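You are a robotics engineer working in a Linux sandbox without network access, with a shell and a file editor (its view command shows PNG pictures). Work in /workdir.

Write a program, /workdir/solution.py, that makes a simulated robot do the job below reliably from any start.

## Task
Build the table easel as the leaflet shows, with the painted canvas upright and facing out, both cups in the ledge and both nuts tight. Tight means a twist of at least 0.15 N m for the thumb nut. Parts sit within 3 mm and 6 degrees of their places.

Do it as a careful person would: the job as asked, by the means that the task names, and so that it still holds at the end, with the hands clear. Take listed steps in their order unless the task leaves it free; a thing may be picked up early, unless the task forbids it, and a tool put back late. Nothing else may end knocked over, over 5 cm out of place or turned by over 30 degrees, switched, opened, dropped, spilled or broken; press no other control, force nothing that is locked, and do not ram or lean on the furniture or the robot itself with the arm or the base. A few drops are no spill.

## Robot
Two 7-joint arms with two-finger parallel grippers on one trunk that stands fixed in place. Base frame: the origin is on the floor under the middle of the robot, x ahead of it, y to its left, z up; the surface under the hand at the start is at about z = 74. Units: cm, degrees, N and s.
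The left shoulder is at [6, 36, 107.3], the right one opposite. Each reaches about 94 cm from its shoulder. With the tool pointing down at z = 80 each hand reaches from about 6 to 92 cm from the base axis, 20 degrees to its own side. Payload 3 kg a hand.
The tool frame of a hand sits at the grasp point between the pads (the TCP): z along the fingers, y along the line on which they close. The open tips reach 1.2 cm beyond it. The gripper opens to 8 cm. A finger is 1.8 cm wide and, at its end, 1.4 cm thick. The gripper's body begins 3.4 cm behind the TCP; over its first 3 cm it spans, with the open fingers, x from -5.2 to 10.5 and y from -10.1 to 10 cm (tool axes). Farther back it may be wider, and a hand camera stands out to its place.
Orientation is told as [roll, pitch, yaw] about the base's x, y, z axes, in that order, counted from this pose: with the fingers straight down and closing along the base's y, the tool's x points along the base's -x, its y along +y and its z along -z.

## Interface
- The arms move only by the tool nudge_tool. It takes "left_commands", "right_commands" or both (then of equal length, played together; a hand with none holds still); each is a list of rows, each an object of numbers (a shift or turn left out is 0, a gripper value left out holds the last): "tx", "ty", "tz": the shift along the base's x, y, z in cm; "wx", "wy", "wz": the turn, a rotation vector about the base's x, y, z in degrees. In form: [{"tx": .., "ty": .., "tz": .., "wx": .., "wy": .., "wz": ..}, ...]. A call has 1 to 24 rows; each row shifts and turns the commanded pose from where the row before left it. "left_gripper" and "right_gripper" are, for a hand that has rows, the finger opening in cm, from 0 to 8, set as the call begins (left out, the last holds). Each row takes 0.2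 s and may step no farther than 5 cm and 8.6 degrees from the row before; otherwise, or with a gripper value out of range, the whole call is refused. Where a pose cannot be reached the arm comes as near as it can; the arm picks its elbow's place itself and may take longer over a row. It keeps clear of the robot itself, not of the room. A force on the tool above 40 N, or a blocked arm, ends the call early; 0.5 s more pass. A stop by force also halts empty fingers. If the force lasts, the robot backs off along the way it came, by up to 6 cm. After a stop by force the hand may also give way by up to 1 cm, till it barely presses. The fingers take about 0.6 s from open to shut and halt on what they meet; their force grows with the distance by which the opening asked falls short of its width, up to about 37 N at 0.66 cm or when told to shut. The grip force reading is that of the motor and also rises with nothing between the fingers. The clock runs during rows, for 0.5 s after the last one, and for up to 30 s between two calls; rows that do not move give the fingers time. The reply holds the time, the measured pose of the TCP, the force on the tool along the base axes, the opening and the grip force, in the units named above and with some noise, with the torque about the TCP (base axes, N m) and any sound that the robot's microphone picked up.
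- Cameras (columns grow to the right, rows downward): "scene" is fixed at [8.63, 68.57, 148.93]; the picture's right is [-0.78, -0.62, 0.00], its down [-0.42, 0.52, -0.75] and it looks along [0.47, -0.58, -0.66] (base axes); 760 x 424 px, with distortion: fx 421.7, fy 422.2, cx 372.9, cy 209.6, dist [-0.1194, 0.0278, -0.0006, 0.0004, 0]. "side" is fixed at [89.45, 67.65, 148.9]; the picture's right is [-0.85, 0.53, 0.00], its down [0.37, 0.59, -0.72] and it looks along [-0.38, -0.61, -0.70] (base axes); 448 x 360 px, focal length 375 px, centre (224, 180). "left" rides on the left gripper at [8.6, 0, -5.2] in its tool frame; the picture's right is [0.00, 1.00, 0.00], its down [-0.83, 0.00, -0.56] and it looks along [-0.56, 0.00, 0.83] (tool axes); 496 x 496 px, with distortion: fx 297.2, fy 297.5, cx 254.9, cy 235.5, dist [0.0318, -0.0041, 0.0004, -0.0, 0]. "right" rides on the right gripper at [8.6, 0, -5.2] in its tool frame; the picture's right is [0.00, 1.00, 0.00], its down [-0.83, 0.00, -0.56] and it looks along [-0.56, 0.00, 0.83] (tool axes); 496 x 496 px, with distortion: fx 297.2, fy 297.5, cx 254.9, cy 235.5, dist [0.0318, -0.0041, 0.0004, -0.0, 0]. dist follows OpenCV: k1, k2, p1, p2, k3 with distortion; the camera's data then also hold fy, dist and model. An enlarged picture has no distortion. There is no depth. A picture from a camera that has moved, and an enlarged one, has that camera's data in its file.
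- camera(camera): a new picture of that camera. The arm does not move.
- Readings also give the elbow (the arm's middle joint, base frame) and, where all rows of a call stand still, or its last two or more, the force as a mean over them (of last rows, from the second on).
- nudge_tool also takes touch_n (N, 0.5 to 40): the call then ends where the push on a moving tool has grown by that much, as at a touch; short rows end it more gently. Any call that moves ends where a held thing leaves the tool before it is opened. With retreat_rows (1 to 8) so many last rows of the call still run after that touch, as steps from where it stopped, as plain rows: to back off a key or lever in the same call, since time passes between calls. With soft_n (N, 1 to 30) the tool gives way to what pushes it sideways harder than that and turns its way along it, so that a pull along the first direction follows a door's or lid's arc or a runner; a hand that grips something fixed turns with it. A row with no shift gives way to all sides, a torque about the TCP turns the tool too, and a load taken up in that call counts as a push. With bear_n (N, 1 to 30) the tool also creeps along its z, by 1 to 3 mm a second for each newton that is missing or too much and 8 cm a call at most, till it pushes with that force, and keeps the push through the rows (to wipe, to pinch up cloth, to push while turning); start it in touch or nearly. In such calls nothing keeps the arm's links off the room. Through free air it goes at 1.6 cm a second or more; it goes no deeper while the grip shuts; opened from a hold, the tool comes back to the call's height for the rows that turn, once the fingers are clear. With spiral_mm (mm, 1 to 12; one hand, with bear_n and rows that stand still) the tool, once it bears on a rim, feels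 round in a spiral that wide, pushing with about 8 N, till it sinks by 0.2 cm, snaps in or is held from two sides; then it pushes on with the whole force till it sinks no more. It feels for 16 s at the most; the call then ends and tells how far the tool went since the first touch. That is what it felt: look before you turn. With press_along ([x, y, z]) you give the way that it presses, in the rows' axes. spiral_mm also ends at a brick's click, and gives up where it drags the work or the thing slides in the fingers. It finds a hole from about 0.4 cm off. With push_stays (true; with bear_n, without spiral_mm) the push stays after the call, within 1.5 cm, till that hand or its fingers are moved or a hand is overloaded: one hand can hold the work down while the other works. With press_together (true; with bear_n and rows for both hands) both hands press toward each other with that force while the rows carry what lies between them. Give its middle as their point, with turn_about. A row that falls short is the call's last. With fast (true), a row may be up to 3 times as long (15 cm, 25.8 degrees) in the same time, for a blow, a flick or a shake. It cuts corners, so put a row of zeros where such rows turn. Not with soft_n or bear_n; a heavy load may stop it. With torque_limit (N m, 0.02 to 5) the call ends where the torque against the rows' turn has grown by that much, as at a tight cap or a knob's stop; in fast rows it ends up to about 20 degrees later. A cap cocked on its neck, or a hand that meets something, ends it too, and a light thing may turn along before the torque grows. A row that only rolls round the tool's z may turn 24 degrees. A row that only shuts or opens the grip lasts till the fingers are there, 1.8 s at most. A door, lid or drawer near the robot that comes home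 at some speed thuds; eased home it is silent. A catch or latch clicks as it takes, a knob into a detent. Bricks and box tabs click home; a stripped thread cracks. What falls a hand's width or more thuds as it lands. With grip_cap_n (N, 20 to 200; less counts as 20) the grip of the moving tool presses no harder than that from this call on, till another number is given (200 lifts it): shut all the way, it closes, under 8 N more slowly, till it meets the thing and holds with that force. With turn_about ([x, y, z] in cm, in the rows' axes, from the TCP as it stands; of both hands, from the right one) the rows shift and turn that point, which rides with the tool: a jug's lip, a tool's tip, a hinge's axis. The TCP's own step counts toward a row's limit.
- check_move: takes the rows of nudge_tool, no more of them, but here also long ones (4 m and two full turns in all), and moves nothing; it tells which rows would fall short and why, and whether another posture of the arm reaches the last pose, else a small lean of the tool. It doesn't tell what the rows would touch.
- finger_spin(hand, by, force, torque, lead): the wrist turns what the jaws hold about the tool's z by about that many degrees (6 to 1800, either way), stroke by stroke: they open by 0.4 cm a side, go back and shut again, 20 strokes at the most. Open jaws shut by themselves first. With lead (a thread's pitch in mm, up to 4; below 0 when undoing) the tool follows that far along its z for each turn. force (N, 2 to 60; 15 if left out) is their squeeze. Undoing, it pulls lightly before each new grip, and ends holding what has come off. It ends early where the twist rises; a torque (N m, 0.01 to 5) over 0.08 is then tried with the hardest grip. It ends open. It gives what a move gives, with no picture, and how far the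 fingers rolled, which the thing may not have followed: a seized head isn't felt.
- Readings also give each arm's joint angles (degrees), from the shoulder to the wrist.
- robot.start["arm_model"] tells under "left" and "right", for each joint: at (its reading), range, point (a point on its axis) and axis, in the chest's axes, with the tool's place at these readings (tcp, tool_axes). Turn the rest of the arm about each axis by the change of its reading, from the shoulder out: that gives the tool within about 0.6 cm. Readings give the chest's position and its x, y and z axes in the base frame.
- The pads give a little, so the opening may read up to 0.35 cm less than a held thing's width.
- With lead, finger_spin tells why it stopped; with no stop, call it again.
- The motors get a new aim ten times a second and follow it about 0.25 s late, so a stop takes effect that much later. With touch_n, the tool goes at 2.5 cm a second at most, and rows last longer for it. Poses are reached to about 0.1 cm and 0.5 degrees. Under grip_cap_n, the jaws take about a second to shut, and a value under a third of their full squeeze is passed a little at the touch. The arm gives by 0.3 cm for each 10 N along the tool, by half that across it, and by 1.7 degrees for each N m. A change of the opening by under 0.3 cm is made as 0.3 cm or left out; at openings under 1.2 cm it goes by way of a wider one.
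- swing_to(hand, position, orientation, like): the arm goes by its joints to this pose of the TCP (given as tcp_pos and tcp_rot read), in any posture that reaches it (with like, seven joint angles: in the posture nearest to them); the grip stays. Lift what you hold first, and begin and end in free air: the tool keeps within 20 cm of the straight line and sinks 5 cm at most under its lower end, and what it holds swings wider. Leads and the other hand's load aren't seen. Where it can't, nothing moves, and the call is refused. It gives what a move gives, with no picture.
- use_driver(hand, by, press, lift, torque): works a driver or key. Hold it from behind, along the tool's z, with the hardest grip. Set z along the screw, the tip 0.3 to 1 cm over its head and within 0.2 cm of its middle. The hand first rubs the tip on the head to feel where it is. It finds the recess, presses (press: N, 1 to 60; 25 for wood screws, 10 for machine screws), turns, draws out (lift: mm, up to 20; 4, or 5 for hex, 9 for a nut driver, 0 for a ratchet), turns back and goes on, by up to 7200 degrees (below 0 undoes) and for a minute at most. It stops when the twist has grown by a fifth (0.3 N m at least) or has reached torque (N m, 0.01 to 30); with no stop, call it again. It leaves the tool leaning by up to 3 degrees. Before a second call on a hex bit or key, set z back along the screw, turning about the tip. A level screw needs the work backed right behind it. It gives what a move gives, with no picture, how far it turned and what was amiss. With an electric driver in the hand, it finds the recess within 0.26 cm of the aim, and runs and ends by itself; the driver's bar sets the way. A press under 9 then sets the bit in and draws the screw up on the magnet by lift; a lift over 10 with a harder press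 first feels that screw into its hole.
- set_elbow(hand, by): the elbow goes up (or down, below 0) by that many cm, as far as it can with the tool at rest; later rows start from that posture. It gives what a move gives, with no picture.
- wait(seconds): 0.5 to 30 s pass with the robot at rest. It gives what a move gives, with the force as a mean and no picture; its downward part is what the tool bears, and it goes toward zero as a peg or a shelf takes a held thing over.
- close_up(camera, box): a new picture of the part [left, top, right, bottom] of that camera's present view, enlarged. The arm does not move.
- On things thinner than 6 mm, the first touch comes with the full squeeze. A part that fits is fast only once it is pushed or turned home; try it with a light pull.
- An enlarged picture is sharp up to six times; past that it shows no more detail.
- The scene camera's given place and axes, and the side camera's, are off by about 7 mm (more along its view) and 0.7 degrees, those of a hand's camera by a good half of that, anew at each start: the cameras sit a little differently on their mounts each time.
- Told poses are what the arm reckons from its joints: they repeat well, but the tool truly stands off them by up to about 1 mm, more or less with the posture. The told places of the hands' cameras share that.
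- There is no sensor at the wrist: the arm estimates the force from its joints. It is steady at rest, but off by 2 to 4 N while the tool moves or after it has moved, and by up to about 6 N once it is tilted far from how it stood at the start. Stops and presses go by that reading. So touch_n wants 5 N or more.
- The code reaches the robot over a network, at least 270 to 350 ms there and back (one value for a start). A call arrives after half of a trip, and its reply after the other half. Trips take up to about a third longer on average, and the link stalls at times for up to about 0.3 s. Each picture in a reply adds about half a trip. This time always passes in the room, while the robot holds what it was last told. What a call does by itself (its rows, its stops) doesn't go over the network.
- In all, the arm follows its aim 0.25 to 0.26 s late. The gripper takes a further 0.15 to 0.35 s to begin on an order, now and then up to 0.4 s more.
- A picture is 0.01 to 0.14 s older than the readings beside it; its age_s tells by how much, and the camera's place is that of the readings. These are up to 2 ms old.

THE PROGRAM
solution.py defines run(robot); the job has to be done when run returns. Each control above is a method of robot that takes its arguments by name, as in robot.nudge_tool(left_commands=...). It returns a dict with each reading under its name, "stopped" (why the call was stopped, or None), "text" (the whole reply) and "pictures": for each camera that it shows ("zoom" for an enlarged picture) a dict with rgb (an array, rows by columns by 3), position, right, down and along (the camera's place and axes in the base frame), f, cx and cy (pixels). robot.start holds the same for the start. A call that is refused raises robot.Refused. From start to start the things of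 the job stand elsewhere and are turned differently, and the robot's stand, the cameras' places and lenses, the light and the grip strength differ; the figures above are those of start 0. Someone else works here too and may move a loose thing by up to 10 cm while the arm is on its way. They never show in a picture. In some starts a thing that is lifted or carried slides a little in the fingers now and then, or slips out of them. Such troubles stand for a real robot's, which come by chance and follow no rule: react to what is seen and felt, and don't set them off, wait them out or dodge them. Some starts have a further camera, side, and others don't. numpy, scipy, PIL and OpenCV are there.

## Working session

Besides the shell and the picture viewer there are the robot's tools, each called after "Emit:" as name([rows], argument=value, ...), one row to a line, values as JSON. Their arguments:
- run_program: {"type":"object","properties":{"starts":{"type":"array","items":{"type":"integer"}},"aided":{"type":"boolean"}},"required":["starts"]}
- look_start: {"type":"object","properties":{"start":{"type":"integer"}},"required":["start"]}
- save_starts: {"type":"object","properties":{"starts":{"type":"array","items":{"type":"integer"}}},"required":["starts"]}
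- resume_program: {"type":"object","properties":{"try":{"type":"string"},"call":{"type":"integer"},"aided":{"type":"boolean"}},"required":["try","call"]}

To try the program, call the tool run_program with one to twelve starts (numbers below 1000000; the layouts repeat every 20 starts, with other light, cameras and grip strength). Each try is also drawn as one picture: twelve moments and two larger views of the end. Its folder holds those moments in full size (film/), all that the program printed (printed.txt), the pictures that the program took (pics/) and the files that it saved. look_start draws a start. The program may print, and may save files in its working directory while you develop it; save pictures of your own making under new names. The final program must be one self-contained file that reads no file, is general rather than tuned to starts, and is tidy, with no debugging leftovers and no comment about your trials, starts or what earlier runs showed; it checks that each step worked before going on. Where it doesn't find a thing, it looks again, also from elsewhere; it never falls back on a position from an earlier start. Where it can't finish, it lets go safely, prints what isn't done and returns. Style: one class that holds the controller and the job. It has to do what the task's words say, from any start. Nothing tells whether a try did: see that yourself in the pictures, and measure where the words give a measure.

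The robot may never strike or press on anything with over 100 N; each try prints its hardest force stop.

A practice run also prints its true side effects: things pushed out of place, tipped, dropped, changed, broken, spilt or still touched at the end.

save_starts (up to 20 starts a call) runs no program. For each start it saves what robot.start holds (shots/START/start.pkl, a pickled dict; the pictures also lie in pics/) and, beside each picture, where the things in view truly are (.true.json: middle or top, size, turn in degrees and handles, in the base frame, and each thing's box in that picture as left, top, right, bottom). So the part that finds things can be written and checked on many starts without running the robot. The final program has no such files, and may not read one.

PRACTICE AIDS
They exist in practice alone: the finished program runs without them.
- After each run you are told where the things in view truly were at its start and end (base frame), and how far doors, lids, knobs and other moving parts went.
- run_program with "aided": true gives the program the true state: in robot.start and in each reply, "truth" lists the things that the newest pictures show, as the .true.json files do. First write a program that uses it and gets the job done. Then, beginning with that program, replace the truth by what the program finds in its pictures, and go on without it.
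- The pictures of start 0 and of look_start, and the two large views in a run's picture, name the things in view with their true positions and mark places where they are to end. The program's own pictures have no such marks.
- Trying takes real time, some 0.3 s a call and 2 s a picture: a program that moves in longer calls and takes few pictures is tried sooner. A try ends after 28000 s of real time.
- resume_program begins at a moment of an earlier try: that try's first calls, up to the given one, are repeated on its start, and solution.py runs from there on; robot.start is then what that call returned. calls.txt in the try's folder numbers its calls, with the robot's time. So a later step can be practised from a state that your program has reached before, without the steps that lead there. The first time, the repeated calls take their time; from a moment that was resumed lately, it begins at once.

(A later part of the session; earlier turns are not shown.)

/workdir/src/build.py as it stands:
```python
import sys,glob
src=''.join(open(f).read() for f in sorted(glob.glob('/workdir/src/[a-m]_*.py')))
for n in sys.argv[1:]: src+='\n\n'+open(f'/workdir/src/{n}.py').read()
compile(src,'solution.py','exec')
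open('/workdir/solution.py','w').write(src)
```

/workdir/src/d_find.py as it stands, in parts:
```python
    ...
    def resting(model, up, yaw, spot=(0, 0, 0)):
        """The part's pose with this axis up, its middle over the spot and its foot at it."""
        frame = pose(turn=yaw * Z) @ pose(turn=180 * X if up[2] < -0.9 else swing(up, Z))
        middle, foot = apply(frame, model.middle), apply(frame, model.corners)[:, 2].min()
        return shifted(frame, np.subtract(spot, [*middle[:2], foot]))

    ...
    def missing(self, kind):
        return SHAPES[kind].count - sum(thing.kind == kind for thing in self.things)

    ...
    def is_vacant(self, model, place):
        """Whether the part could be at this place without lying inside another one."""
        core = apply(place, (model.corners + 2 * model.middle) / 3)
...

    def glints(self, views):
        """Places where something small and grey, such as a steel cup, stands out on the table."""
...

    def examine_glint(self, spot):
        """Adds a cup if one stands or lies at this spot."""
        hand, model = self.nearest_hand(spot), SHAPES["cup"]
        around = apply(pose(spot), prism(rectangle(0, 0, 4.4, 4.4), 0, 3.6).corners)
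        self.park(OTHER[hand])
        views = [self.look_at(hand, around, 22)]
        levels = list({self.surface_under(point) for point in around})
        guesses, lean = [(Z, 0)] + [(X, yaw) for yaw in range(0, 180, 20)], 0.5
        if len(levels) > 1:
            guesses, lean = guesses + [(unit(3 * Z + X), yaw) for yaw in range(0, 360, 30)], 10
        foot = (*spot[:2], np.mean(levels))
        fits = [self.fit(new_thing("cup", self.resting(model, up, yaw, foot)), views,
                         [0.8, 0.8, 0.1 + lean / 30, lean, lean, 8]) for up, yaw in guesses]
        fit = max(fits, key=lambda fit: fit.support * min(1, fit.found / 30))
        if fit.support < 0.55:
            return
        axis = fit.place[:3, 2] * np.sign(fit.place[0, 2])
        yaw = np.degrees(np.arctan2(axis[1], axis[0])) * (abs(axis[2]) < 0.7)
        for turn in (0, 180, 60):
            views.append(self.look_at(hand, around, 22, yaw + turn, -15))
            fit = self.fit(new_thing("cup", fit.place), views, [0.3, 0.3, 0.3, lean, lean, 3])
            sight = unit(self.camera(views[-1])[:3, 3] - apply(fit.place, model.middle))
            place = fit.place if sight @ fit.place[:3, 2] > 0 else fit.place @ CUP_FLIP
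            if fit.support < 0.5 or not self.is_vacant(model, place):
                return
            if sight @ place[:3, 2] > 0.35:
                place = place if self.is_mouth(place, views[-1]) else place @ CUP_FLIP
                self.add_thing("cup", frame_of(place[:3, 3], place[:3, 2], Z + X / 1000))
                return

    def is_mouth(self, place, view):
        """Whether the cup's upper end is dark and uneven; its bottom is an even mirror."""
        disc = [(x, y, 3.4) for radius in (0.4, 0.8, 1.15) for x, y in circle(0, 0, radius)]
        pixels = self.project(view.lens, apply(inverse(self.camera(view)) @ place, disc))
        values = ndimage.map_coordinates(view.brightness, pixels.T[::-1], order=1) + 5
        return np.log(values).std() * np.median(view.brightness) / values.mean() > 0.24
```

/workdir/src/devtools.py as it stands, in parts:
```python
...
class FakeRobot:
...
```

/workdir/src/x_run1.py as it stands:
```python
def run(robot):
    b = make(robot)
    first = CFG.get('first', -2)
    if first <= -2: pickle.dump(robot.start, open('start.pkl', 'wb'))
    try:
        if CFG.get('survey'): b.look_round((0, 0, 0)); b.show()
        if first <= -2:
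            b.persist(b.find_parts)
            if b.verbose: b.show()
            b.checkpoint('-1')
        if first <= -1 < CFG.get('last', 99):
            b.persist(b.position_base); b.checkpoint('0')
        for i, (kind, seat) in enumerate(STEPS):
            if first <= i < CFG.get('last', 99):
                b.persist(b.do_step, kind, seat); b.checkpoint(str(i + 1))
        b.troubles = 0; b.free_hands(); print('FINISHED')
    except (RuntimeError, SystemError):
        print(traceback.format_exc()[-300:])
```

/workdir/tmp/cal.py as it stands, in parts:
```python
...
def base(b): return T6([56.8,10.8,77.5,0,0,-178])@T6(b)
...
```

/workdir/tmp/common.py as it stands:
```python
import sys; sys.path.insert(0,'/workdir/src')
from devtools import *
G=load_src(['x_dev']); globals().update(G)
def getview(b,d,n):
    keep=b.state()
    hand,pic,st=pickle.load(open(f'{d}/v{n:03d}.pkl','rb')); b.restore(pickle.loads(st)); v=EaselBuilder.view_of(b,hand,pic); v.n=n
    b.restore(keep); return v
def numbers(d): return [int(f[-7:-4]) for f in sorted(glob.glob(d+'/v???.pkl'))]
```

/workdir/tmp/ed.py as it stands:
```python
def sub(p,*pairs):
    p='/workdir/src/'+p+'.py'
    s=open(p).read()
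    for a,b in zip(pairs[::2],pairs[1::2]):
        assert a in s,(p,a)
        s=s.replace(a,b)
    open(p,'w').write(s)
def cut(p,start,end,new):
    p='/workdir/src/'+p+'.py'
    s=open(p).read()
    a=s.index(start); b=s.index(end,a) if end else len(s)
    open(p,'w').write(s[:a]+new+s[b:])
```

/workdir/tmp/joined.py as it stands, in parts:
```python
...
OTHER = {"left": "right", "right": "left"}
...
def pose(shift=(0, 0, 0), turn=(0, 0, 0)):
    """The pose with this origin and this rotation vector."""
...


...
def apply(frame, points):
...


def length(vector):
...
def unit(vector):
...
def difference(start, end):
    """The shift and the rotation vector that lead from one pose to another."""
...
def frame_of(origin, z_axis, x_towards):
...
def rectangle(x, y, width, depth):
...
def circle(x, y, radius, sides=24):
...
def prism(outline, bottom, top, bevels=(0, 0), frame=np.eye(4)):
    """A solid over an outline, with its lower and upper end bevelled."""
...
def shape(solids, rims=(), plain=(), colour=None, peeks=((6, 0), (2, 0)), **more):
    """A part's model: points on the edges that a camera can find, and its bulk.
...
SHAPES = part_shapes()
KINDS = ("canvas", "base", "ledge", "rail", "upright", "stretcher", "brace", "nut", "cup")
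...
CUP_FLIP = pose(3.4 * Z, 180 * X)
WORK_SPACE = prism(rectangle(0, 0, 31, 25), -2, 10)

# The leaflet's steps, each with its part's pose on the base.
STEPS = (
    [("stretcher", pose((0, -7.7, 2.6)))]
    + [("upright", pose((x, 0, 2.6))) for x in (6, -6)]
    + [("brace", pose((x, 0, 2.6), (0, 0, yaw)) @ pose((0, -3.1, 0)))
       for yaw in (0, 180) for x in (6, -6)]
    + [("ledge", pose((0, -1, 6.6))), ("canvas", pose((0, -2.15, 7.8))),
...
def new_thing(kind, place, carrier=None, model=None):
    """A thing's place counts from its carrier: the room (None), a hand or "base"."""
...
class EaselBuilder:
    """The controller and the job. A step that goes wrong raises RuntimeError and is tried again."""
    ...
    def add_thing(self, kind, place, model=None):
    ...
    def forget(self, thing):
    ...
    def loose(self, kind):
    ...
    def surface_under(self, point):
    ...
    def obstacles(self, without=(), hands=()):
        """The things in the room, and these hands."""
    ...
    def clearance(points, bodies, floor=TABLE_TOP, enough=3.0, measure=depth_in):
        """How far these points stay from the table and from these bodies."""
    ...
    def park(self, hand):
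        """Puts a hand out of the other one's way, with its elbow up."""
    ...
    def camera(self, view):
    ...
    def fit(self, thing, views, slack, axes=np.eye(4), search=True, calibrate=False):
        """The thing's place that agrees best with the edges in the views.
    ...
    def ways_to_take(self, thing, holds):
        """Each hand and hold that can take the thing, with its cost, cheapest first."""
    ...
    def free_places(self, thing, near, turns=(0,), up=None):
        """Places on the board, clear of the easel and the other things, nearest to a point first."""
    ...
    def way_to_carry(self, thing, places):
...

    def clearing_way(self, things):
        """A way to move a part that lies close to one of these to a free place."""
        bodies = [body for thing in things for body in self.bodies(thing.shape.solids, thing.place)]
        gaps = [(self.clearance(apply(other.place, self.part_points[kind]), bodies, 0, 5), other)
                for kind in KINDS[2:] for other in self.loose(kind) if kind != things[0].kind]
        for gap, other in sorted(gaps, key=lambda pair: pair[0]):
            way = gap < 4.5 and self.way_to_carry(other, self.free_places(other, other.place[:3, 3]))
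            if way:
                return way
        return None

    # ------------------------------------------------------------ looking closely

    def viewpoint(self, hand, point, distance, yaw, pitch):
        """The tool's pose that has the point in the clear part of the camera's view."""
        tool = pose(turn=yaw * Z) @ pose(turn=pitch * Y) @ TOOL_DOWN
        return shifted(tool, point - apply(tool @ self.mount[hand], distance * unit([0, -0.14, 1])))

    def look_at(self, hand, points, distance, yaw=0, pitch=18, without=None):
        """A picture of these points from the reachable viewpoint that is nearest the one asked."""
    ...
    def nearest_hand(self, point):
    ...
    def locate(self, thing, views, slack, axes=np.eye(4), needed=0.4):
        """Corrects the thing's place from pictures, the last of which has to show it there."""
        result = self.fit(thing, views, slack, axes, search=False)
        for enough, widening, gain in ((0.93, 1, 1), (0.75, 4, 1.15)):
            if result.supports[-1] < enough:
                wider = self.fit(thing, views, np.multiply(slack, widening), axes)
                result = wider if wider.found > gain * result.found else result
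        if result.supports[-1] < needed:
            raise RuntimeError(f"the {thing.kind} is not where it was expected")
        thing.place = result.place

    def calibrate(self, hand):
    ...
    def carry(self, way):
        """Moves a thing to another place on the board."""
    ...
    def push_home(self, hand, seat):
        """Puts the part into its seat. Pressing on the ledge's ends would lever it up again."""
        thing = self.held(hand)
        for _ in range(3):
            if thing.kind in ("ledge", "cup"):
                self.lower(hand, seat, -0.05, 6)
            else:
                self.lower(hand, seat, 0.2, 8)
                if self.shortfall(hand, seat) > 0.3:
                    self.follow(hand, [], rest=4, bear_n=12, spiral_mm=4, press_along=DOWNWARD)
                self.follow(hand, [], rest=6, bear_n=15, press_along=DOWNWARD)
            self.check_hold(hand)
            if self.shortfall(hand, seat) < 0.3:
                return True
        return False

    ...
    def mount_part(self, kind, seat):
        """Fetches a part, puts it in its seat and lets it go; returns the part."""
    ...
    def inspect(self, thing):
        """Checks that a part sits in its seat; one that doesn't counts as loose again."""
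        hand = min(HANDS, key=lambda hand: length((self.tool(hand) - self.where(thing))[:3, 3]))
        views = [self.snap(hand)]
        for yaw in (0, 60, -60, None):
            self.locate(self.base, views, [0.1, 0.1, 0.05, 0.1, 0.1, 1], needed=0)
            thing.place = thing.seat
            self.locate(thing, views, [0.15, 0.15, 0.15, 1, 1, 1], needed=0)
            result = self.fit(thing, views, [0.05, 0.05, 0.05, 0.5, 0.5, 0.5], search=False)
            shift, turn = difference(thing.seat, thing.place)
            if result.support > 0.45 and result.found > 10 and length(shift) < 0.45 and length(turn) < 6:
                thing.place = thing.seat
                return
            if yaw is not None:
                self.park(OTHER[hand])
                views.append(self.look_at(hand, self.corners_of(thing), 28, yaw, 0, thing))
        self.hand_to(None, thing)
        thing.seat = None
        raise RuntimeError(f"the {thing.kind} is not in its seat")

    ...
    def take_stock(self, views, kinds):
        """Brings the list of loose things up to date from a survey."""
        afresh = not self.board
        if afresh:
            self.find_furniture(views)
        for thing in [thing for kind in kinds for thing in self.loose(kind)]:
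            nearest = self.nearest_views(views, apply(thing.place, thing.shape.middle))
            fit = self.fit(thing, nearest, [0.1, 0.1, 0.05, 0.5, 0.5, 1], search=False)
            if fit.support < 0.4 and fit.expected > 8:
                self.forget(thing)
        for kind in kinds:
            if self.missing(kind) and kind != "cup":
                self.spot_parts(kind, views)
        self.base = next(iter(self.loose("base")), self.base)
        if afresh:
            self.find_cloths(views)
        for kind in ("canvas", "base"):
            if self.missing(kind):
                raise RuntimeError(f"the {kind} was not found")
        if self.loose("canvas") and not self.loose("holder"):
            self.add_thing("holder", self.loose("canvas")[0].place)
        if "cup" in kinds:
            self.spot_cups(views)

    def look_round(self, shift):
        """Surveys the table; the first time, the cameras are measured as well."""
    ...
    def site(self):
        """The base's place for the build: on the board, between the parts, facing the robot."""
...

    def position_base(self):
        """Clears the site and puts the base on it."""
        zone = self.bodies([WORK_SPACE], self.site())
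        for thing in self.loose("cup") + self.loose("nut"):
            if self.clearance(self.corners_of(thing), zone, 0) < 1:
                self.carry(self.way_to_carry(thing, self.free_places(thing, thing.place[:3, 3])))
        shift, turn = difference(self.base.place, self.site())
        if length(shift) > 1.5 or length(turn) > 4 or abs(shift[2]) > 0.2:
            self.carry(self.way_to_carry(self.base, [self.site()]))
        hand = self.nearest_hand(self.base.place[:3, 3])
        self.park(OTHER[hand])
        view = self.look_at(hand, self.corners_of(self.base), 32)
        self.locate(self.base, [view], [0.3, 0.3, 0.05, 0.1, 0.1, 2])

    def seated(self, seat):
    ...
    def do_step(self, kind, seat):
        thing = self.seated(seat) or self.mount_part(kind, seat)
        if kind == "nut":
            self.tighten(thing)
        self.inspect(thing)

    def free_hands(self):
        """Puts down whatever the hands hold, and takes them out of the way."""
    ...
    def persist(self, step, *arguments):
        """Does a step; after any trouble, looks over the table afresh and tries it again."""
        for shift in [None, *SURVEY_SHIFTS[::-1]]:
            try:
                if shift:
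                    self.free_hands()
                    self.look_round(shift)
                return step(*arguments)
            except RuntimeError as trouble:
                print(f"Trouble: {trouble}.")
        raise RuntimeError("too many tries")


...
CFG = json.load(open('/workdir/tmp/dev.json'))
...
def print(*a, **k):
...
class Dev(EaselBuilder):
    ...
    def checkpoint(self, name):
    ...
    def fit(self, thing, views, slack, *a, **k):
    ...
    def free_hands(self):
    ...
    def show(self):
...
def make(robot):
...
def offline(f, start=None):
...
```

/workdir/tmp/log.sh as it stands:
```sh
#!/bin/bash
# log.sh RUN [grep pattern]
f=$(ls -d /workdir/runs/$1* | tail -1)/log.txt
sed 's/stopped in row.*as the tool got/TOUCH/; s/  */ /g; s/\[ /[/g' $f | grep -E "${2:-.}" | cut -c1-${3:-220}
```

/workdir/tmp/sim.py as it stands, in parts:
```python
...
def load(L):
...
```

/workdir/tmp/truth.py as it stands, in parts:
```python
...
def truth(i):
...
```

```bash
cd /workdir && export OMP_NUM_THREADS=1 && cat > tmp/t1.py <<'E'
from common import *
d='/workdir/runs/031_start103'
b=offline(d+'/state_13.pkl')
b.verbose=0
N=numbers(d)
print([n for n in N if n>737])
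print([(t.kind,apply(t.place,t.shape.middle).round(1),np.ptp(apply(t.place,t.shape.corners),axis=0).round(1)) for t in b.things if t.kind in('cloth','leaflet')])
for first in (0,738,840,903):
    ns=[n for n in N if n>=first][:6]
    views=[getview(b,d,n) for n in ns]
    print(ns,[ (*s[:2].round().tolist(), float(round(b.clearance(np.array([s + 1.6 * Z]), b.obstacles([b.board]), 0),1))) for s in b.glints(views)])
E
python3 tmp/t1.py; tmp/log.sh 031_start103 'cup@None' | head
```

```text
[743, 746, 749, 755, 758, 761, 765, 769, 772, 777, 784, 788, 793, 797, 801, 806, 808, 813, 816, 817, 818, 820, 821, 822, 824, 825, 830, 831, 834, 839, 845, 848, 851, 857, 860, 863, 867, 871, 876, 883, 888, 892, 896, 902, 909, 912, 915, 921, 924, 927, 931, 934, 938, 940, 945, 948, 958, 960, 965, 969, 970, 971, 973, 974, 975, 977, 978, 982, 983, 986]
[('leaflet', array([84.4,  2.9, 87.2]), array([20.8, 42.6, 26.5])), ('cloth', array([ 42.6, -52.4,  76.2]), array([21.3, 15. ,  4.5])), ('cloth', array([ 72.5, -52.4,  76.2]), array([25.8, 27.1,  4.5]))]
[5, 8, 11, 17, 20, 23] [(35.0, 1.0, 3.0), (40.0, -36.0, 3.0), (97.0, -62.0, 3.0), (55.0, -47.0, 1.4), (35.0, 22.0, 3.0), (50.0, -43.0, 1.8), (27.0, 51.0, 3.0), (55.0, -56.0, 1.8)]
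[743, 746, 749, 755, 758, 761] [(40.0, -36.0, 3.0), (55.0, -47.0, 1.4), (55.0, 10.0, 2.5), (96.0, -57.0, 3.0), (98.0, -60.0, 3.0), (55.0, -53.0, 2.1), (30.0, -45.0, 2.4), (82.0, -47.0, 2.0)]
[845, 848, 851, 857, 860, 863] [(40.0, -36.0, 3.0), (54.0, -47.0, 0.7), (55.0, 10.0, 2.5), (98.0, -60.0, 3.0), (55.0, -53.0, 1.8), (81.0, -47.0, 1.8), (29.0, -45.0, 2.8), (47.0, 12.0, 2.4)]
[909, 912, 915, 921, 924, 927] [(40.0, -36.0, 3.0), (54.0, -47.0, 1.0), (35.0, -42.0, 2.4), (50.0, -43.0, 1.8), (55.0, -56.0, 1.4), (55.0, 9.0, 2.4), (50.0, -62.0, 2.1), (34.0, 53.0, 3.0)]
[761] fit cup@None v761 sup [0.37 0.43 0. ] n=73 d [-0.05 -0.1 0.03] [-0.5 0. 0.7] sd [0.03 0.04 0.05]
```

```bash
cd /workdir && export OMP_NUM_THREADS=1 && cat > tmp/t1.py <<'E'
from common import *
d='/workdir/runs/031_start103'
b=offline(d+'/state_13.pkl')
b.verbose=0
model=SHAPES['cup']; ims=[]
for ns in ((765,769),(867,871),(931,934)):
    views=[getview(b,d,n) for n in ns]
    spot=np.array([40.,-36.2,74]); lean=.5
    guesses=[(Z, 0)] + [(X, yaw) for yaw in range(0, 180, 20)]
    fits = [b.fit(new_thing("cup", b.resting(model, up, yaw, spot)), views[:1],[0.8, 0.8, 0.1 + lean / 30, lean, lean, 8]) for up, yaw in guesses]
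    print([round(f.support,2) for f in fits])
    f=max(fits, key=lambda fit: fit.support * min(1, fit.found / 30))
    print(apply(f.place,model.middle),f.place[:3,2])
    g=b.fit(new_thing("cup", f.place), views, [0.3, 0.3, 0.3, lean, lean, 3]); print(g.supports)
    for v,m in ((views[0],f.marks[0]),(views[1],g.marks[1])):
        im=np.ascontiguousarray(v.lens['rgb'][:,:,::-1])
        for u in m.pixels: cv2.circle(im,tuple(np.rint(u).astype(int).tolist()),1,(0,0,255),-1)
        ims.append(cv2.resize(im[::-1,::-1],(280,280)))
cv2.imwrite('/workdir/tmp/a.png',np.hstack(ims))
E
python3 tmp/t1.py
```

```text
[np.float64(0.21), np.float64(0.17), np.float64(0.08), np.float64(0.12), np.float64(0.19), np.float64(0.62), np.float64(0.76), np.float64(0.15), np.float64(0.14), np.float64(0.33)]
[ 40.62 -37.52  75.68] [-0.06 -1.    0.  ]
[np.float64(0.7747375373616274), np.float64(0.0)]
[np.float64(0.22), np.float64(0.14), np.float64(0.07), np.float64(0.14), np.float64(0.12), np.float64(0.86), np.float64(0.86), np.float64(0.14), np.float64(0.12), np.float64(0.33)]
[ 40.65 -37.5   75.66] [-0.07 -1.    0.  ]
[np.float64(0.8663764425015908), np.float64(0.0)]
[np.float64(0.16), np.float64(0.14), np.float64(0.16), np.float64(0.13), np.float64(0.16), np.float64(0.65), np.float64(0.73), np.float64(0.11), np.float64(0.15), np.float64(0.33)]
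[ 40.62 -37.51  75.67] [-0.06 -1.    0.  ]
[np.float64(0.5770136642635554), np.float64(0.5644678664994369)]
```

View /workdir/tmp/a.png

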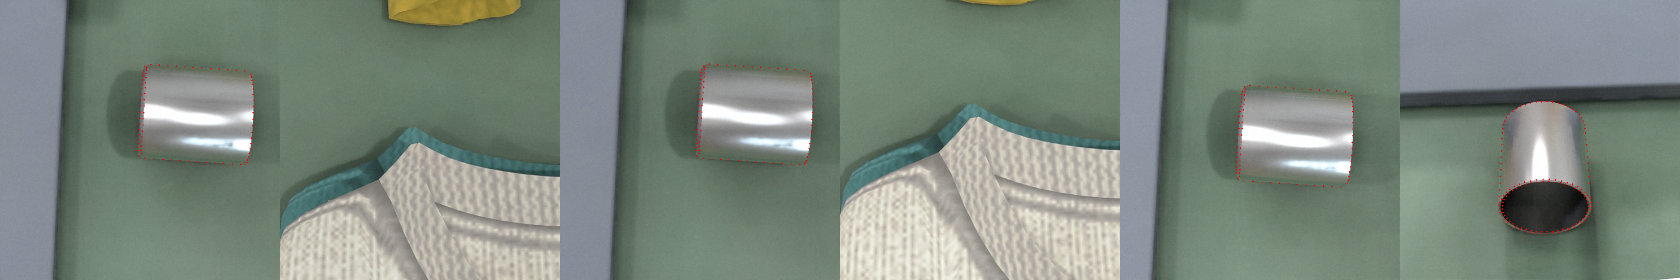

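```bash
cd /workdir && export OMP_NUM_THREADS=1 && cat > tmp/e.py <<'E'
from ed import *
cut('d_find','    def examine_glint(self, spot):','    def is_mouth','''    def best_cup(self, spot, view):
        """The fit of a cup that stands, lies or leans on the board's edge near this spot."""
        levels = list({self.surface_under(spot + (x, y, 0)) for x, y in circle(0, 0, 3, 8)})
        guesses, lean = [(Z, 0)] * 2 + [(X, yaw) for yaw in range(0, 180, 15)], 0.5
        if len(levels) > 1:
            guesses, lean = guesses + [(unit(3 * Z + X), yaw) for yaw in range(0, 360, 30)], 10
        places = [self.resting(SHAPES["cup"], up, yaw, (*spot[:2], np.mean(levels)))
                  for up, yaw in guesses]
        for slack, keep in ((1.1, 5), (0.5, 2), (0.2, 1)):
            fits = [self.fit(new_thing("cup", place), [view],
                             [slack, slack, 0.1 + lean / 30, lean, lean, 8]) for place in places]
            fits.sort(key=lambda fit: -fit.support * min(1, fit.found / 30))
            places = [fit.place for fit in fits[:keep]]
        return fits[0]

    def examine_glint(self, spot):
        """Adds a cup if there is one at this spot; a slanting look tells which end is open."""
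        hand, model = self.nearest_hand(spot), SHAPES["cup"]
        around = apply(pose(spot), prism(rectangle(0, 0, 5, 5), 0, 3.6).corners)
        self.park(OTHER[hand])
        views = [self.look_at(hand, around, 22)]
        fit = self.best_cup(spot, views[0])
        if fit.support < 0.55:
            return
        axis = fit.place[:3, 2] * np.sign(fit.place[0, 2])
        yaw = np.degrees(np.arctan2(axis[1], axis[0])) * (abs(axis[2]) < 0.7)
        for turn in (0, 180, 60):
            views.append(self.look_at(hand, around, 22, yaw + turn, -15))
            fit = self.fit(new_thing("cup", fit.place), views, [0.3, 0.3, 0.4, 3, 3, 3])
            sight = unit(self.camera(views[-1])[:3, 3] - apply(fit.place, model.middle))
            place = fit.place if sight @ fit.place[:3, 2] > 0 else fit.place @ CUP_FLIP
            if fit.support < 0.5 or not self.is_vacant(model, place):
                return
            if sight @ place[:3, 2] > 0.35:
                place = place if self.is_mouth(place, views[-1]) else place @ CUP_FLIP
                self.add_thing("cup", frame_of(place[:3, 3], place[:3, 2], Z + X / 1000))
                return

''')
E
python3 tmp/e.py; cat > tmp/cupb.py <<'E'
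from common import *
rng=np.random.default_rng(1)
for d in sorted(glob.glob('/workdir/runs/03[12]*'))[int(sys.argv[1])::2]:
    i=int(d.split('_start')[1]); b=offline(d+'/state_-1.pkl'); b.verbose=0
    last=pickle.load(open(d+'/state_-1.pkl','rb'))[0]['n']
    b.things=[t for t in b.things if t.kind!='cup']
    cups=[np.array(t['centre']) for t in truth(i%20) if t['name']=='dipper cup']; done=set(); out=[]; false=[]
    for n in numbers(d):
        if not 58<n<=last: continue
        v=getview(b,d,n); cam=b.camera(v)
        if v.lens['f']<500: continue
        ray=cam[:3,:3]@np.array([(v.warm.shape[1]/2-v.lens['cx'])/v.lens['f'],(v.warm.shape[0]/2-v.lens['cy'])/v.lens['f'],1]); p=cam[:3,3]+ray*(76.5-cam[2,3])/ray[2]
        k=np.argmin([length((c-p)[:2]) for c in cups])
        if length((cups[k]-p)[:2])>3:
            if len(false)<6: false.append(round(float(b.best_cup(np.array([*p[:2],74]),v).support),2))
            continue
        if k in done: continue
        done.add(k); r=[]
        for a in range(4):
            s=cups[k]+1.6*np.array([np.cos(a*1.57+.3),np.sin(a*1.57+.3),0])
            f=b.best_cup(s,v); e=length(apply(f.place,SHAPES['cup'].middle)-cups[k])
            r.append('%.2f%s'%(f.support,'' if e<.5 else '(%.1f)'%e))
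        out.append(' '.join(r))
    print(i,' | '.join(out),'false',false,flush=True)
E
python3 tmp/cupb.py 0 > tmp/s1.txt 2>&1 & python3 tmp/cupb.py 1 > tmp/s2.txt 2>&1; wait; cat tmp/s1.txt tmp/s2.txt
```

```text
101 0.90 0.82 0.82 0.82 | 0.86 0.87 0.84 0.81 false []
103 0.89 0.90 0.85 0.29 | 0.80 0.33(2.6) 0.80 0.81 false []
105 0.90 0.91 0.89 0.90 | 0.92 0.92 0.92 0.92 false []
107 0.82 0.84 0.85 0.81 | 0.88 0.88 0.88 0.88 false []
109 0.89 0.86 0.89 0.87 | 0.88 0.87 0.86 0.88 false []
114 0.74 0.78 0.80 0.72 | 0.83 0.81 0.81 0.26 false []
116 0.86 0.87 0.86 0.88 | 0.87 0.86 0.88 0.88 false []
118 0.81 0.81 0.82 0.82 | 0.90 0.91 0.90 0.89 false []
102 0.86 0.86 0.82 0.86 | 0.87 0.88 0.88 0.86 false []
104 0.83 0.74 0.74 0.79 | 0.83 0.83 0.84(0.6) 0.82 false []
106 0.95 0.93 0.96 0.93 | 0.85 0.87 0.89 0.31(0.7) false []
108 0.79 0.81 0.81 0.79 | 0.88 0.88 0.89 0.22 false []
112 0.89 0.24(2.1) 0.89 0.89 | 0.42(1.2) 0.91 0.91 0.91 false [0.59, 0.4, 0.32, 0.26, 0.72, 0.34]
115 0.78 0.78 0.78 0.78 | 0.95 0.94 0.93 0.93 false []
117 0.86 0.85 0.33(0.5) 0.27 | 0.89 0.87 0.88 0.88 false []
```

```bash
cd /workdir && export OMP_NUM_THREADS=1 && cat > tmp/e.py <<'E'
from ed import *
sub('d_find','''[(Z, 0)] * 2 + [(X, yaw) for yaw in range(0, 180, 15)], 0.5''','''[(Z, 0)] * 10 + [(X, yaw) for yaw in range(0, 180, 8)], 0.5''',
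'''for yaw in range(0, 360, 30)], 10
        places = [self.resting(SHAPES["cup"], up, yaw, (*spot[:2], np.mean(levels)))
                  for up, yaw in guesses]
        for slack, keep in ((1.1, 5), (0.5, 2), (0.2, 1)):''','''for yaw in range(0, 360, 15)], 10
        foot = np.array([*spot[:2], np.mean(levels)])
        places = [self.resting(SHAPES["cup"], up, yaw, foot + pose(turn=137 * k * Z)[:3, 0])
                  for k, (up, yaw) in enumerate(guesses)]
        for slack, keep in ((0.9, 5), (0.4, 2), (0.2, 1)):''')
E
python3 tmp/e.py; python3 tmp/cupb.py 0 > tmp/s1.txt 2>&1 & python3 tmp/cupb.py 1 > tmp/s2.txt 2>&1; wait; cat tmp/s1.txt tmp/s2.txt
```

```text
101 0.79 0.78 0.83 0.82 | 0.82 0.86 0.82 0.86 false []
103 0.88 0.89 0.81(0.6) 0.89 | 0.81 0.80 0.81 0.81 false []
105 0.91 0.91 0.91 0.90 | 0.92 0.92 0.92 0.92 false []
107 0.84 0.84 0.84 0.83 | 0.90 0.88 0.88 0.88 false []
109 0.89 0.89 0.90 0.90 | 0.87 0.87 0.87 0.87 false []
114 0.71 0.71 0.77 0.72 | 0.83 0.81 0.82 0.83 false []
116 0.88 0.86 0.88 0.88 | 0.89 0.88 0.87 0.86 false []
118 0.81 0.81 0.82 0.84 | 0.91 0.91 0.90 0.90 false []
102 0.86 0.85 0.86 0.81 | 0.89 0.89 0.88 0.89 false []
104 0.85 0.75 0.84 0.84 | 0.81 0.82 0.84(0.6) 0.82 false []
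106 0.95 0.94 0.95 0.93 | 0.87 0.88 0.88 0.89 false []
108 0.81 0.81 0.77 0.81 | 0.88 0.88 0.88 0.88 false []
112 0.89 0.89 0.89 0.89 | 0.47(0.8) 0.90 0.93 0.92 false [0.59, 0.56, 0.31, 0.26, 0.71, 0.52]
115 0.78 0.78 0.78 0.78 | 0.93 0.95 0.95 0.93 false []
117 0.86 0.86 0.86 0.86 | 0.89 0.88 0.87 0.81 false []
```

```bash
cd /workdir && export OMP_NUM_THREADS=1 && cat > tmp/e.py <<'E'
from ed import *
cut('e_plan','    def clearing_way(self, things):',None,'''    def clearing_way(self, things):
        """A way to move a part from beside these ones or, if they lie free, from beside the easel."""
        bodies = [body for thing in things for body in self.bodies(thing.shape.solids, thing.place)]
        if any(self.ways_to_take(thing, thing.shape.lifts + thing.shape.grasps) for thing in things):
            bodies = self.bodies([WORK_SPACE], self.base.place)

        def gap(thing, place):
            return self.clearance(apply(place, self.part_points[thing.kind]), bodies, 0, 7)

        others = [other for kind in KINDS[2:] if kind != things[0].kind for other in self.loose(kind)]
        for other in sorted(others, key=lambda other: gap(other, other.place)):
            way = gap(other, other.place) < 5 and self.way_to_carry(other, (
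                place for place in self.free_places(other, other.place[:3, 3])
                if gap(other, place) > gap(other, other.place) + 1.9))
            if way:
                return way
        return None
''')
sub('a_model','WORK_SPACE = prism(rectangle(0, 0, 31, 25), -2, 10)','''WORK_SPACE = prism(rectangle(0, 0, 31, 25), -2, 10)
FOOTPRINT = prism(rectangle(0, 0, 14.6, 18.6), -2, 30)''')
sub('f_handle','''            self.locate(self.base, views, [0.1, 0.1, 0.05, 0.1, 0.1, 1], needed=0)
''','''            result = self.fit(self.base, views, [0.1, 0.1, 0.05, 0.1, 0.1, 0.5], search=False)
            if result.support > 0.5 and result.found > 40:
                self.base.place = result.place
''','''        if result.supports[-1] < needed:
            raise''','''        if result.supports[-1] < needed:
            if thing.carrier is None and thing is not self.base:
                self.forget(thing)
            raise''')
sub('g_job','''            if fit.support < 0.4 and fit.expected > 8:''','''            if fit.support < (0.25 if thing.kind == "cup" else 0.55) and fit.expected > 8:''',
'''        self.base = next(iter(self.loose("base")), self.base)
''','''        if self.missing("base") and not afresh:
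            self.things.append(self.base)
        self.base = next(iter(self.loose("base")), None)
''')
cut('g_job','    def position_base(self):','        shift, turn = difference(self.base.place, self.site())','''    def clear(self, space, frame, kinds):
        """Moves the loose parts of these kinds that lie in a space to free places."""
        zone = self.bodies([space], frame)
        for thing in [thing for kind in kinds for thing in self.loose(kind)]:
            if self.clearance(apply(thing.place, self.part_points[thing.kind]), zone, 0) < 1:
                way = self.way_to_carry(thing, self.free_places(thing, thing.place[:3, 3]))
                if way:
                    self.carry(way)

    def position_base(self):
        """Clears the site and puts the base on it."""
        self.clear(WORK_SPACE, self.site(), ("cup", "nut"))
        self.clear(FOOTPRINT, self.site(), KINDS[2:])
''')
sub('g_job','''        thing = self.seated(seat) or self.mount_part(kind, seat)
''','''        self.clear(FOOTPRINT, self.base.place, [other for other in KINDS[2:] if other != kind])
        thing = self.seated(seat) or self.mount_part(kind, seat)
''','except RuntimeError as trouble:','except (RuntimeError, ValueError) as trouble:')
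open('/workdir/src/h_build.py','w').write('''
    def build(self):
        """Does the leaflet's steps in their order, and ends with the hands empty and clear."""
        jobs = [("find the parts", self.find_parts), ("put the base in place", self.position_base)]
        jobs += [(f"fit the {kind}", self.do_step, kind, seat) for kind, seat in STEPS]
        while jobs and self.persist(*jobs[0][1:]):
            jobs.pop(0)
        if not self.persist(self.free_hands):
            jobs.append(("take the hands clear",))
        print("Not done: " + ", ".join(job[0] for job in jobs) if jobs else "The easel is built.")


def run(robot):
    EaselBuilder(robot).build()
''')
sub('g_job','''                return step(*arguments)
''','''                step(*arguments)
                return True
''','''        raise RuntimeError("too many tries")''','''        return False''',
'''"""Does a step; after any trouble, looks over the table afresh and tries it again."""''','''"""Does a step; after trouble, looks over the table and tries again. Tells if it worked."""''')
open('/workdir/src/x_run1.py','w').write('''def run(robot):
    b = make(robot)
    first = CFG.get('first', -2)
    if first <= -2: pickle.dump(robot.start, open('start.pkl', 'wb'))
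    try:
        if CFG.get('survey'): b.look_round((0, 0, 0)); b.show()
        if first <= -2:
            assert b.persist(b.find_parts)
            if b.verbose: b.show()
            b.checkpoint('-1')
        if first <= -1 < CFG.get('last', 99):
            assert b.persist(b.position_base); b.checkpoint('0')
        for i, (kind, seat) in enumerate(STEPS):
            if first <= i < CFG.get('last', 99):
                assert b.persist(b.do_step, kind, seat); b.checkpoint(str(i + 1))
        b.troubles = 0; b.free_hands(); print('FINISHED')
    except (RuntimeError, SystemError, AssertionError):
        print(traceback.format_exc()[-200:])
''')
E
python3 tmp/e.py; python3 src/build.py x_dev x_run1; cat tmp/dev.json; rm -rf runs/00* runs/01[0-4]* runs/01[6-9]* runs/02[0-5]* runs/02[7-9]*; df -h /workdir | tail -1
```

```text
{"verbose":1,"tries":2,"last":-1}
/dev/vda        252G  4.8G   77G   6% /
```

Emit:
run_program(starts=[110,111,112,113,116,119])

```text
start 110: the program ran to its end; ended at 163 s after 75 calls; force stops 0; side effects: none; picture: runs/033_start110/film.png
truly, at the start (base frame, cm): easel base middle [60.1, 12.1, 76.2], turned -90.0 degrees; front stretcher middle [55.6, 34.0, 75.8], turned -90.0 degrees; upright middle [45.9, 37.5, 75.8], turned -155.0 degrees; corner brace middle [47.4, -2.0, 75.6], turned -110.0 degrees; corner brace middle [47.4, -9.7, 75.6], turned -110.0 degrees; upright middle [50.9, 37.5, 75.8], turned -155.0 degrees; corner brace middle [47.5, -17.4, 75.6], turned -110.0 degrees; corner brace middle [47.5, -25.1, 75.6], turned -110.0 degrees; canvas ledge middle [73.7, 39.2, 75.7], turned 65.0 degrees; painted canvas middle [69.7, -9.9, 82.4], turned -90.0 degrees; clamp rail middle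 [61.5, -9.4, 75.8], turned -90.0 degrees; dipper cup middle [75.9, 5.8, 75.7], turned 18.0 degrees; dipper cup middle [39.0, 8.6, 75.5], turned 93.0 degrees; thumb nut middle [47.6, 5.9, 75.5], turned -43.0 degrees; thumb nut middle [55.4, 0.4, 75.5], turned -7.0 degrees; folded white t-shirt middle [53.7, -47.0, 77.1], turned -89.0 degrees
truly, at the end (base frame, cm): easel base middle [60.1, 12.1, 76.2], turned -90.0 degrees; front stretcher middle [55.6, 34.0, 75.8], turned -90.0 degrees; upright middle [45.9, 37.5, 75.8], turned -155.0 degrees; corner brace middle [47.4, -2.0, 75.6], turned -110.0 degrees; corner brace middle [47.4, -9.7, 75.6], turned -110.0 degrees; upright middle [50.9, 37.5, 75.8], turned -155.0 degrees; corner brace middle [47.5, -17.4, 75.6], turned -110.0 degrees; corner brace middle [47.5, -25.1, 75.6], turned -110.0 degrees; canvas ledge middle [73.7, 39.2, 75.7], turned 65.0 degrees; painted canvas middle [69.7, -9.9, 82.4], turned -90.0 degrees; clamp rail middle [61.5, -9.4, 75.8], turned -90.0 degrees; dipper cup middle [75.9, 5.8, 75.7], turned 18.0 degrees; dipper cup middle [39.0, 8.6, 75.5], turned 93.0 degrees; thumb nut middle [47.6, 5.9, 75.5], turned -43.0 degrees; thumb nut middle [55.4, 0.4, 75.5], turned -7.0 degrees; folded white t-shirt middle [53.7, -47.0, 77.1], turned -89.0 degrees
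[75] FINISHED

start 111: the program ran to its end; ended at 170 s after 76 calls; force stops 0; side effects: none; picture: runs/033_start111/film.png
truly, at the start (base frame, cm): easel base middle [54.1, 23.1, 76.2], turned -94.0 degrees; front stretcher middle [45.1, 44.1, 75.8], turned -91.0 degrees; upright middle [35.4, 47.7, 75.8], turned -166.0 degrees; corner brace middle [36.3, 8.2, 75.6], turned -113.0 degrees; corner brace middle [36.3, 0.5, 75.6], turned -113.0 degrees; upright middle [40.4, 47.7, 75.8], turned -166.0 degrees; corner brace middle [36.2, -7.2, 75.6], turned -113.0 degrees; corner brace middle [36.1, -14.9, 75.6], turned -113.0 degrees; canvas ledge middle [55.2, 47.3, 75.8], turned -91.0 degrees; painted canvas middle [58.5, 0.0, 82.4], turned -91.0 degrees; clamp rail middle [50.3, 0.6, 75.8], turned -91.0 degrees; dipper cup middle [56.0, -15.2, 76.6], turned -66.0 degrees; dipper cup middle [66.9, 10.9, 75.5], turned -90.0 degrees; thumb nut middle [43.3, 8.6, 75.5], turned 89.0 degrees; thumb nut middle [43.2, 2.6, 75.5], turned 89.0 degrees; yellow t-shirt middle [70.7, -35.4, 76.8], its own corners (two of the hem, then the upper outer ends) [[77.0, -37.2, 74.2], [74.1, -28.5, 74.2], [71.1, -25.8, 74.1], [75.1, -43.6, 74.1]], the middle of its top edge [60.7, -33.3, 74.2], 20% lying open
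truly, at the end (base frame, cm): easel base middle [54.1, 23.1, 76.2], turned -94.0 degrees; front stretcher middle [45.1, 44.1, 75.8], turned -91.0 degrees; upright middle [35.4, 47.7, 75.8], turned -166.0 degrees; corner brace middle [36.3, 8.2, 75.6], turned -113.0 degrees; corner brace middle [36.3, 0.5, 75.6], turned -113.0 degrees; upright middle [40.4, 47.7, 75.8], turned -166.0 degrees; corner brace middle [36.2, -7.2, 75.6], turned -113.0 degrees; corner brace middle [36.1, -14.9, 75.6], turned -113.0 degrees; canvas ledge middle [55.2, 47.3, 75.8], turned -91.0 degrees; painted canvas middle [58.5, 0.0, 82.4], turned -91.0 degrees; clamp rail middle [50.3, 0.6, 75.8], turned -91.0 degrees; dipper cup middle [56.0, -15.2, 76.6], turned -66.0 degrees; dipper cup middle [66.9, 10.9, 75.5], turned -90.0 degrees; thumb nut middle [43.3, 8.6, 75.5], turned 89.0 degrees; thumb nut middle [43.2, 2.6, 75.5], turned 89.0 degrees; yellow petal middle [61.2, -77.0, 74.8], turned 8.0 degrees
[76] FINISHED

start 112: the program ran to its end; ended at 168 s after 74 calls; force stops 0; side effects: none; picture: runs/033_start112/film.png
truly, at the start (base frame, cm): easel base middle [44.4, 17.8, 76.2], turned -88.0 degrees; front stretcher middle [46.2, 40.0, 75.8], turned -90.0 degrees; upright middle [36.5, 43.5, 75.8], turned -130.0 degrees; corner brace middle [37.8, 4.0, 75.6], turned -109.0 degrees; corner brace middle [37.8, -3.7, 75.6], turned -109.0 degrees; upright middle [41.5, 43.5, 75.8], turned -130.0 degrees; corner brace middle [37.8, -11.4, 75.6], turned -109.0 degrees; corner brace middle [37.8, -19.1, 75.6], turned -109.0 degrees; canvas ledge middle [64.9, 34.2, 75.6], turned -77.0 degrees; painted canvas middle [60.0, -4.0, 82.4], turned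 -90.0 degrees; clamp rail middle [51.8, -3.5, 75.8], turned -90.0 degrees; dipper cup middle [65.2, 2.0, 76.1], turned 24.0 degrees; dipper cup middle [49.9, -15.9, 76.6], turned -152.0 degrees; thumb nut middle [43.5, 5.2, 75.5], turned 121.0 degrees; thumb nut middle [44.7, -1.5, 75.5], turned 90.0 degrees; long grey parts board middle [48.5, 18.0, 75.0], turned -90.0 degrees
truly, at the end (base frame, cm): easel base middle [44.4, 17.8, 76.2], turned -88.0 degrees; front stretcher middle [46.2, 40.0, 75.8], turned -90.0 degrees; upright middle [36.5, 43.5, 75.8], turned -130.0 degrees; corner brace middle [37.8, 4.0, 75.6], turned -109.0 degrees; corner brace middle [37.8, -3.7, 75.6], turned -109.0 degrees; upright middle [41.5, 43.5, 75.8], turned -130.0 degrees; corner brace middle [37.8, -11.4, 75.6], turned -109.0 degrees; corner brace middle [37.8, -19.1, 75.6], turned -109.0 degrees; canvas ledge middle [64.9, 34.2, 75.6], turned -77.0 degrees; painted canvas middle [60.0, -4.0, 82.4], turned -90.0 degrees; clamp rail middle [51.8, -3.5, 75.8], turned -90.0 degrees; dipper cup middle [65.2, 2.0, 76.1], turned 24.0 degrees; dipper cup middle [49.9, -15.9, 76.6], turned -152.0 degrees; thumb nut middle [43.5, 5.2, 75.5], turned 121.0 degrees; thumb nut middle [44.7, -1.5, 75.5], turned 90.0 degrees; folded white t-shirt middle [43.7, -42.0, 77.1], turned -89.0 degrees
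[74] FINISHED

start 113: the program ran to its end; ended at 172 s after 77 calls; force stops 0; side effects: none; picture: runs/033_start113/film.png
truly, at the start (base frame, cm): easel base middle [68.6, 21.3, 76.2], turned 13.0 degrees; front stretcher middle [56.9, 44.0, 75.8], turned -90.0 degrees; upright middle [47.2, 47.5, 75.8], turned -155.0 degrees; corner brace middle [48.4, 8.0, 75.6], turned -111.0 degrees; corner brace middle [48.4, 0.3, 75.6], turned -111.0 degrees; upright middle [52.2, 47.5, 75.8], turned -155.0 degrees; corner brace middle [48.4, -7.4, 75.6], turned -111.0 degrees; corner brace middle [48.4, -15.1, 75.6], turned -111.0 degrees; canvas ledge middle [65.1, 49.1, 75.8], turned -100.0 degrees; painted canvas middle [70.7, 0.0, 82.4], turned -90.0 degrees; clamp rail middle [62.5, 0.5, 75.8], turned -90.0 degrees; dipper cup middle [52.5, 25.6, 76.6], turned -153.0 degrees; dipper cup middle [56.2, -22.9, 75.5], turned -1.0 degrees; thumb nut middle [53.6, 0.9, 75.5], turned 60.0 degrees; thumb nut middle [48.8, 17.8, 75.5], turned 47.0 degrees; long grey parts board middle [59.2, 22.0, 75.0], turned -90.0 degrees
truly, at the end (base frame, cm): easel base middle [68.6, 21.3, 76.2], turned 13.0 degrees; front stretcher middle [56.9, 44.0, 75.8], turned -90.0 degrees; upright middle [47.2, 47.5, 75.8], turned -155.0 degrees; corner brace middle [48.4, 8.0, 75.6], turned -111.0 degrees; corner brace middle [48.4, 0.3, 75.6], turned -111.0 degrees; upright middle [52.2, 47.5, 75.8], turned -155.0 degrees; corner brace middle [48.4, -7.4, 75.6], turned -111.0 degrees; corner brace middle [48.4, -15.1, 75.6], turned -111.0 degrees; canvas ledge middle [65.1, 49.1, 75.8], turned -100.0 degrees; painted canvas middle [70.7, 0.0, 82.4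], turned -90.0 degrees; clamp rail middle [62.5, 0.5, 75.8], turned -90.0 degrees; dipper cup middle [52.5, 25.6, 76.6], turned -153.0 degrees; dipper cup middle [56.2, -22.9, 75.5], turned -1.0 degrees; thumb nut middle [53.6, 0.9, 75.5], turned 60.0 degrees; thumb nut middle [48.8, 17.8, 75.5], turned 47.0 degrees; folded white t-shirt middle [53.7, -36.9, 77.1], turned -89.0 degrees
[77] FINISHED

start 116: the program ran to its end; ended at 164 s after 74 calls; force stops 0; side effects: none; picture: runs/033_start116/film.png
truly, at the start (base frame, cm): easel base middle [53.4, 19.4, 76.2], turned -88.0 degrees; front stretcher middle [48.2, 41.2, 75.8], turned -88.0 degrees; upright middle [38.4, 44.3, 75.8], turned -157.0 degrees; corner brace middle [41.2, 4.9, 75.6], turned -108.0 degrees; corner brace middle [41.5, -2.8, 75.6], turned -108.0 degrees; upright middle [43.4, 44.5, 75.8], turned -157.0 degrees; corner brace middle [41.8, -10.5, 75.6], turned -108.0 degrees; corner brace middle [42.1, -18.2, 75.6], turned -108.0 degrees; canvas ledge middle [66.7, 46.3, 75.7], turned 110.0 degrees; painted canvas middle [63.8, -2.2, 82.4], turned -88.0 degrees; clamp rail middle [55.6, -2.0, 75.8], turned -88.0 degrees; dipper cup middle [39.9, 20.5, 76.6], turned -135.0 degrees; dipper cup middle [56.4, -16.4, 76.6], turned 41.0 degrees; thumb nut middle [48.1, 5.7, 75.5], turned 92.0 degrees; thumb nut middle [48.8, 1.2, 75.5], turned 65.0 degrees; long grey parts board middle [51.4, 19.3, 75.0], turned -88.0 degrees
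truly, at the end (base frame, cm): easel base middle [53.4, 19.4, 76.2], turned -88.0 degrees; front stretcher middle [48.2, 41.2, 75.8], turned -88.0 degrees; upright middle [38.4, 44.3, 75.8], turned -157.0 degrees; corner brace middle [41.2, 4.9, 75.6], turned -108.0 degrees; corner brace middle [41.5, -2.8, 75.6], turned -108.0 degrees; upright middle [43.4, 44.5, 75.8], turned -157.0 degrees; corner brace middle [41.8, -10.5, 75.6], turned -108.0 degrees; corner brace middle [42.1, -18.2, 75.6], turned -108.0 degrees; canvas ledge middle [66.7, 46.3, 75.7], turned 110.0 degrees; painted canvas middle [63.8, -2.2, 82.4], turned -88.0 degrees; clamp rail middle [55.6, -2.0, 75.8], turned -88.0 degrees; dipper cup middle [39.9, 20.5, 76.6], turned -135.0 degrees; dipper cup middle [56.4, -16.4, 76.6], turned 41.0 degrees; thumb nut middle [48.1, 5.7, 75.5], turned 92.0 degrees; thumb nut middle [48.8, 1.2, 75.5], turned 65.0 degrees; folded white t-shirt middle [48.7, -41.9, 77.1], turned -89.0 degrees
[74] FINISHED

start 119: the program ran to its end; ended at 176 s after 76 calls; force stops 0; side effects: none; picture: runs/033_start119/film.png
truly, at the start (base frame, cm): easel base middle [46.2, 22.0, 76.2], turned -90.0 degrees; front stretcher middle [41.9, 44.0, 75.8], turned -90.0 degrees; upright middle [32.2, 47.5, 75.8], turned -165.0 degrees; corner brace middle [33.4, 8.0, 75.6], turned -111.0 degrees; corner brace middle [33.4, 0.3, 75.6], turned -111.0 degrees; upright middle [37.2, 47.5, 75.8], turned -165.0 degrees; corner brace middle [33.4, -7.4, 75.6], turned -111.0 degrees; corner brace middle [33.4, -15.1, 75.6], turned -111.0 degrees; canvas ledge middle [60.4, 44.9, 75.7], turned -178.0 degrees; painted canvas middle [55.7, 0.0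, 82.4], turned -90.0 degrees; clamp rail middle [47.5, 0.5, 75.8], turned -90.0 degrees; dipper cup middle [27.3, 15.9, 75.7], turned -2.0 degrees; dipper cup middle [46.1, -12.1, 76.6], turned 54.0 degrees; thumb nut middle [40.4, 8.5, 75.5], turned 90.0 degrees; thumb nut middle [40.4, 2.5, 75.5], turned 90.0 degrees; leaflet middle [78.9, 11.3, 87.3], turned -90.0 degrees
truly, at the end (base frame, cm): easel base middle [46.2, 22.0, 76.2], turned -90.0 degrees; front stretcher middle [41.9, 44.0, 75.8], turned -90.0 degrees; upright middle [32.2, 47.5, 75.8], turned -165.0 degrees; corner brace middle [33.4, 8.0, 75.6], turned -111.0 degrees; corner brace middle [33.4, 0.3, 75.6], turned -111.0 degrees; upright middle [37.2, 47.5, 75.8], turned -165.0 degrees; corner brace middle [33.4, -7.4, 75.6], turned -111.0 degrees; corner brace middle [33.4, -15.1, 75.6], turned -111.0 degrees; canvas ledge middle [60.4, 44.9, 75.7], turned -178.0 degrees; painted canvas middle [55.7, 0.0, 82.4], turned -90.0 degrees; clamp rail middle [47.5, 0.5, 75.8], turned -90.0 degrees; dipper cup middle [27.3, 15.9, 75.7], turned -2.0 degrees; dipper cup middle [46.1, -12.1, 76.6], turned 54.0 degrees; thumb nut middle [40.4, 8.5, 75.5], turned 90.0 degrees; thumb nut middle [40.4, 2.5, 75.5], turned 90.0 degrees; yellow petal middle [56.2, -77.0, 74.8], turned 8.0 degrees
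[76] FINISHED
```

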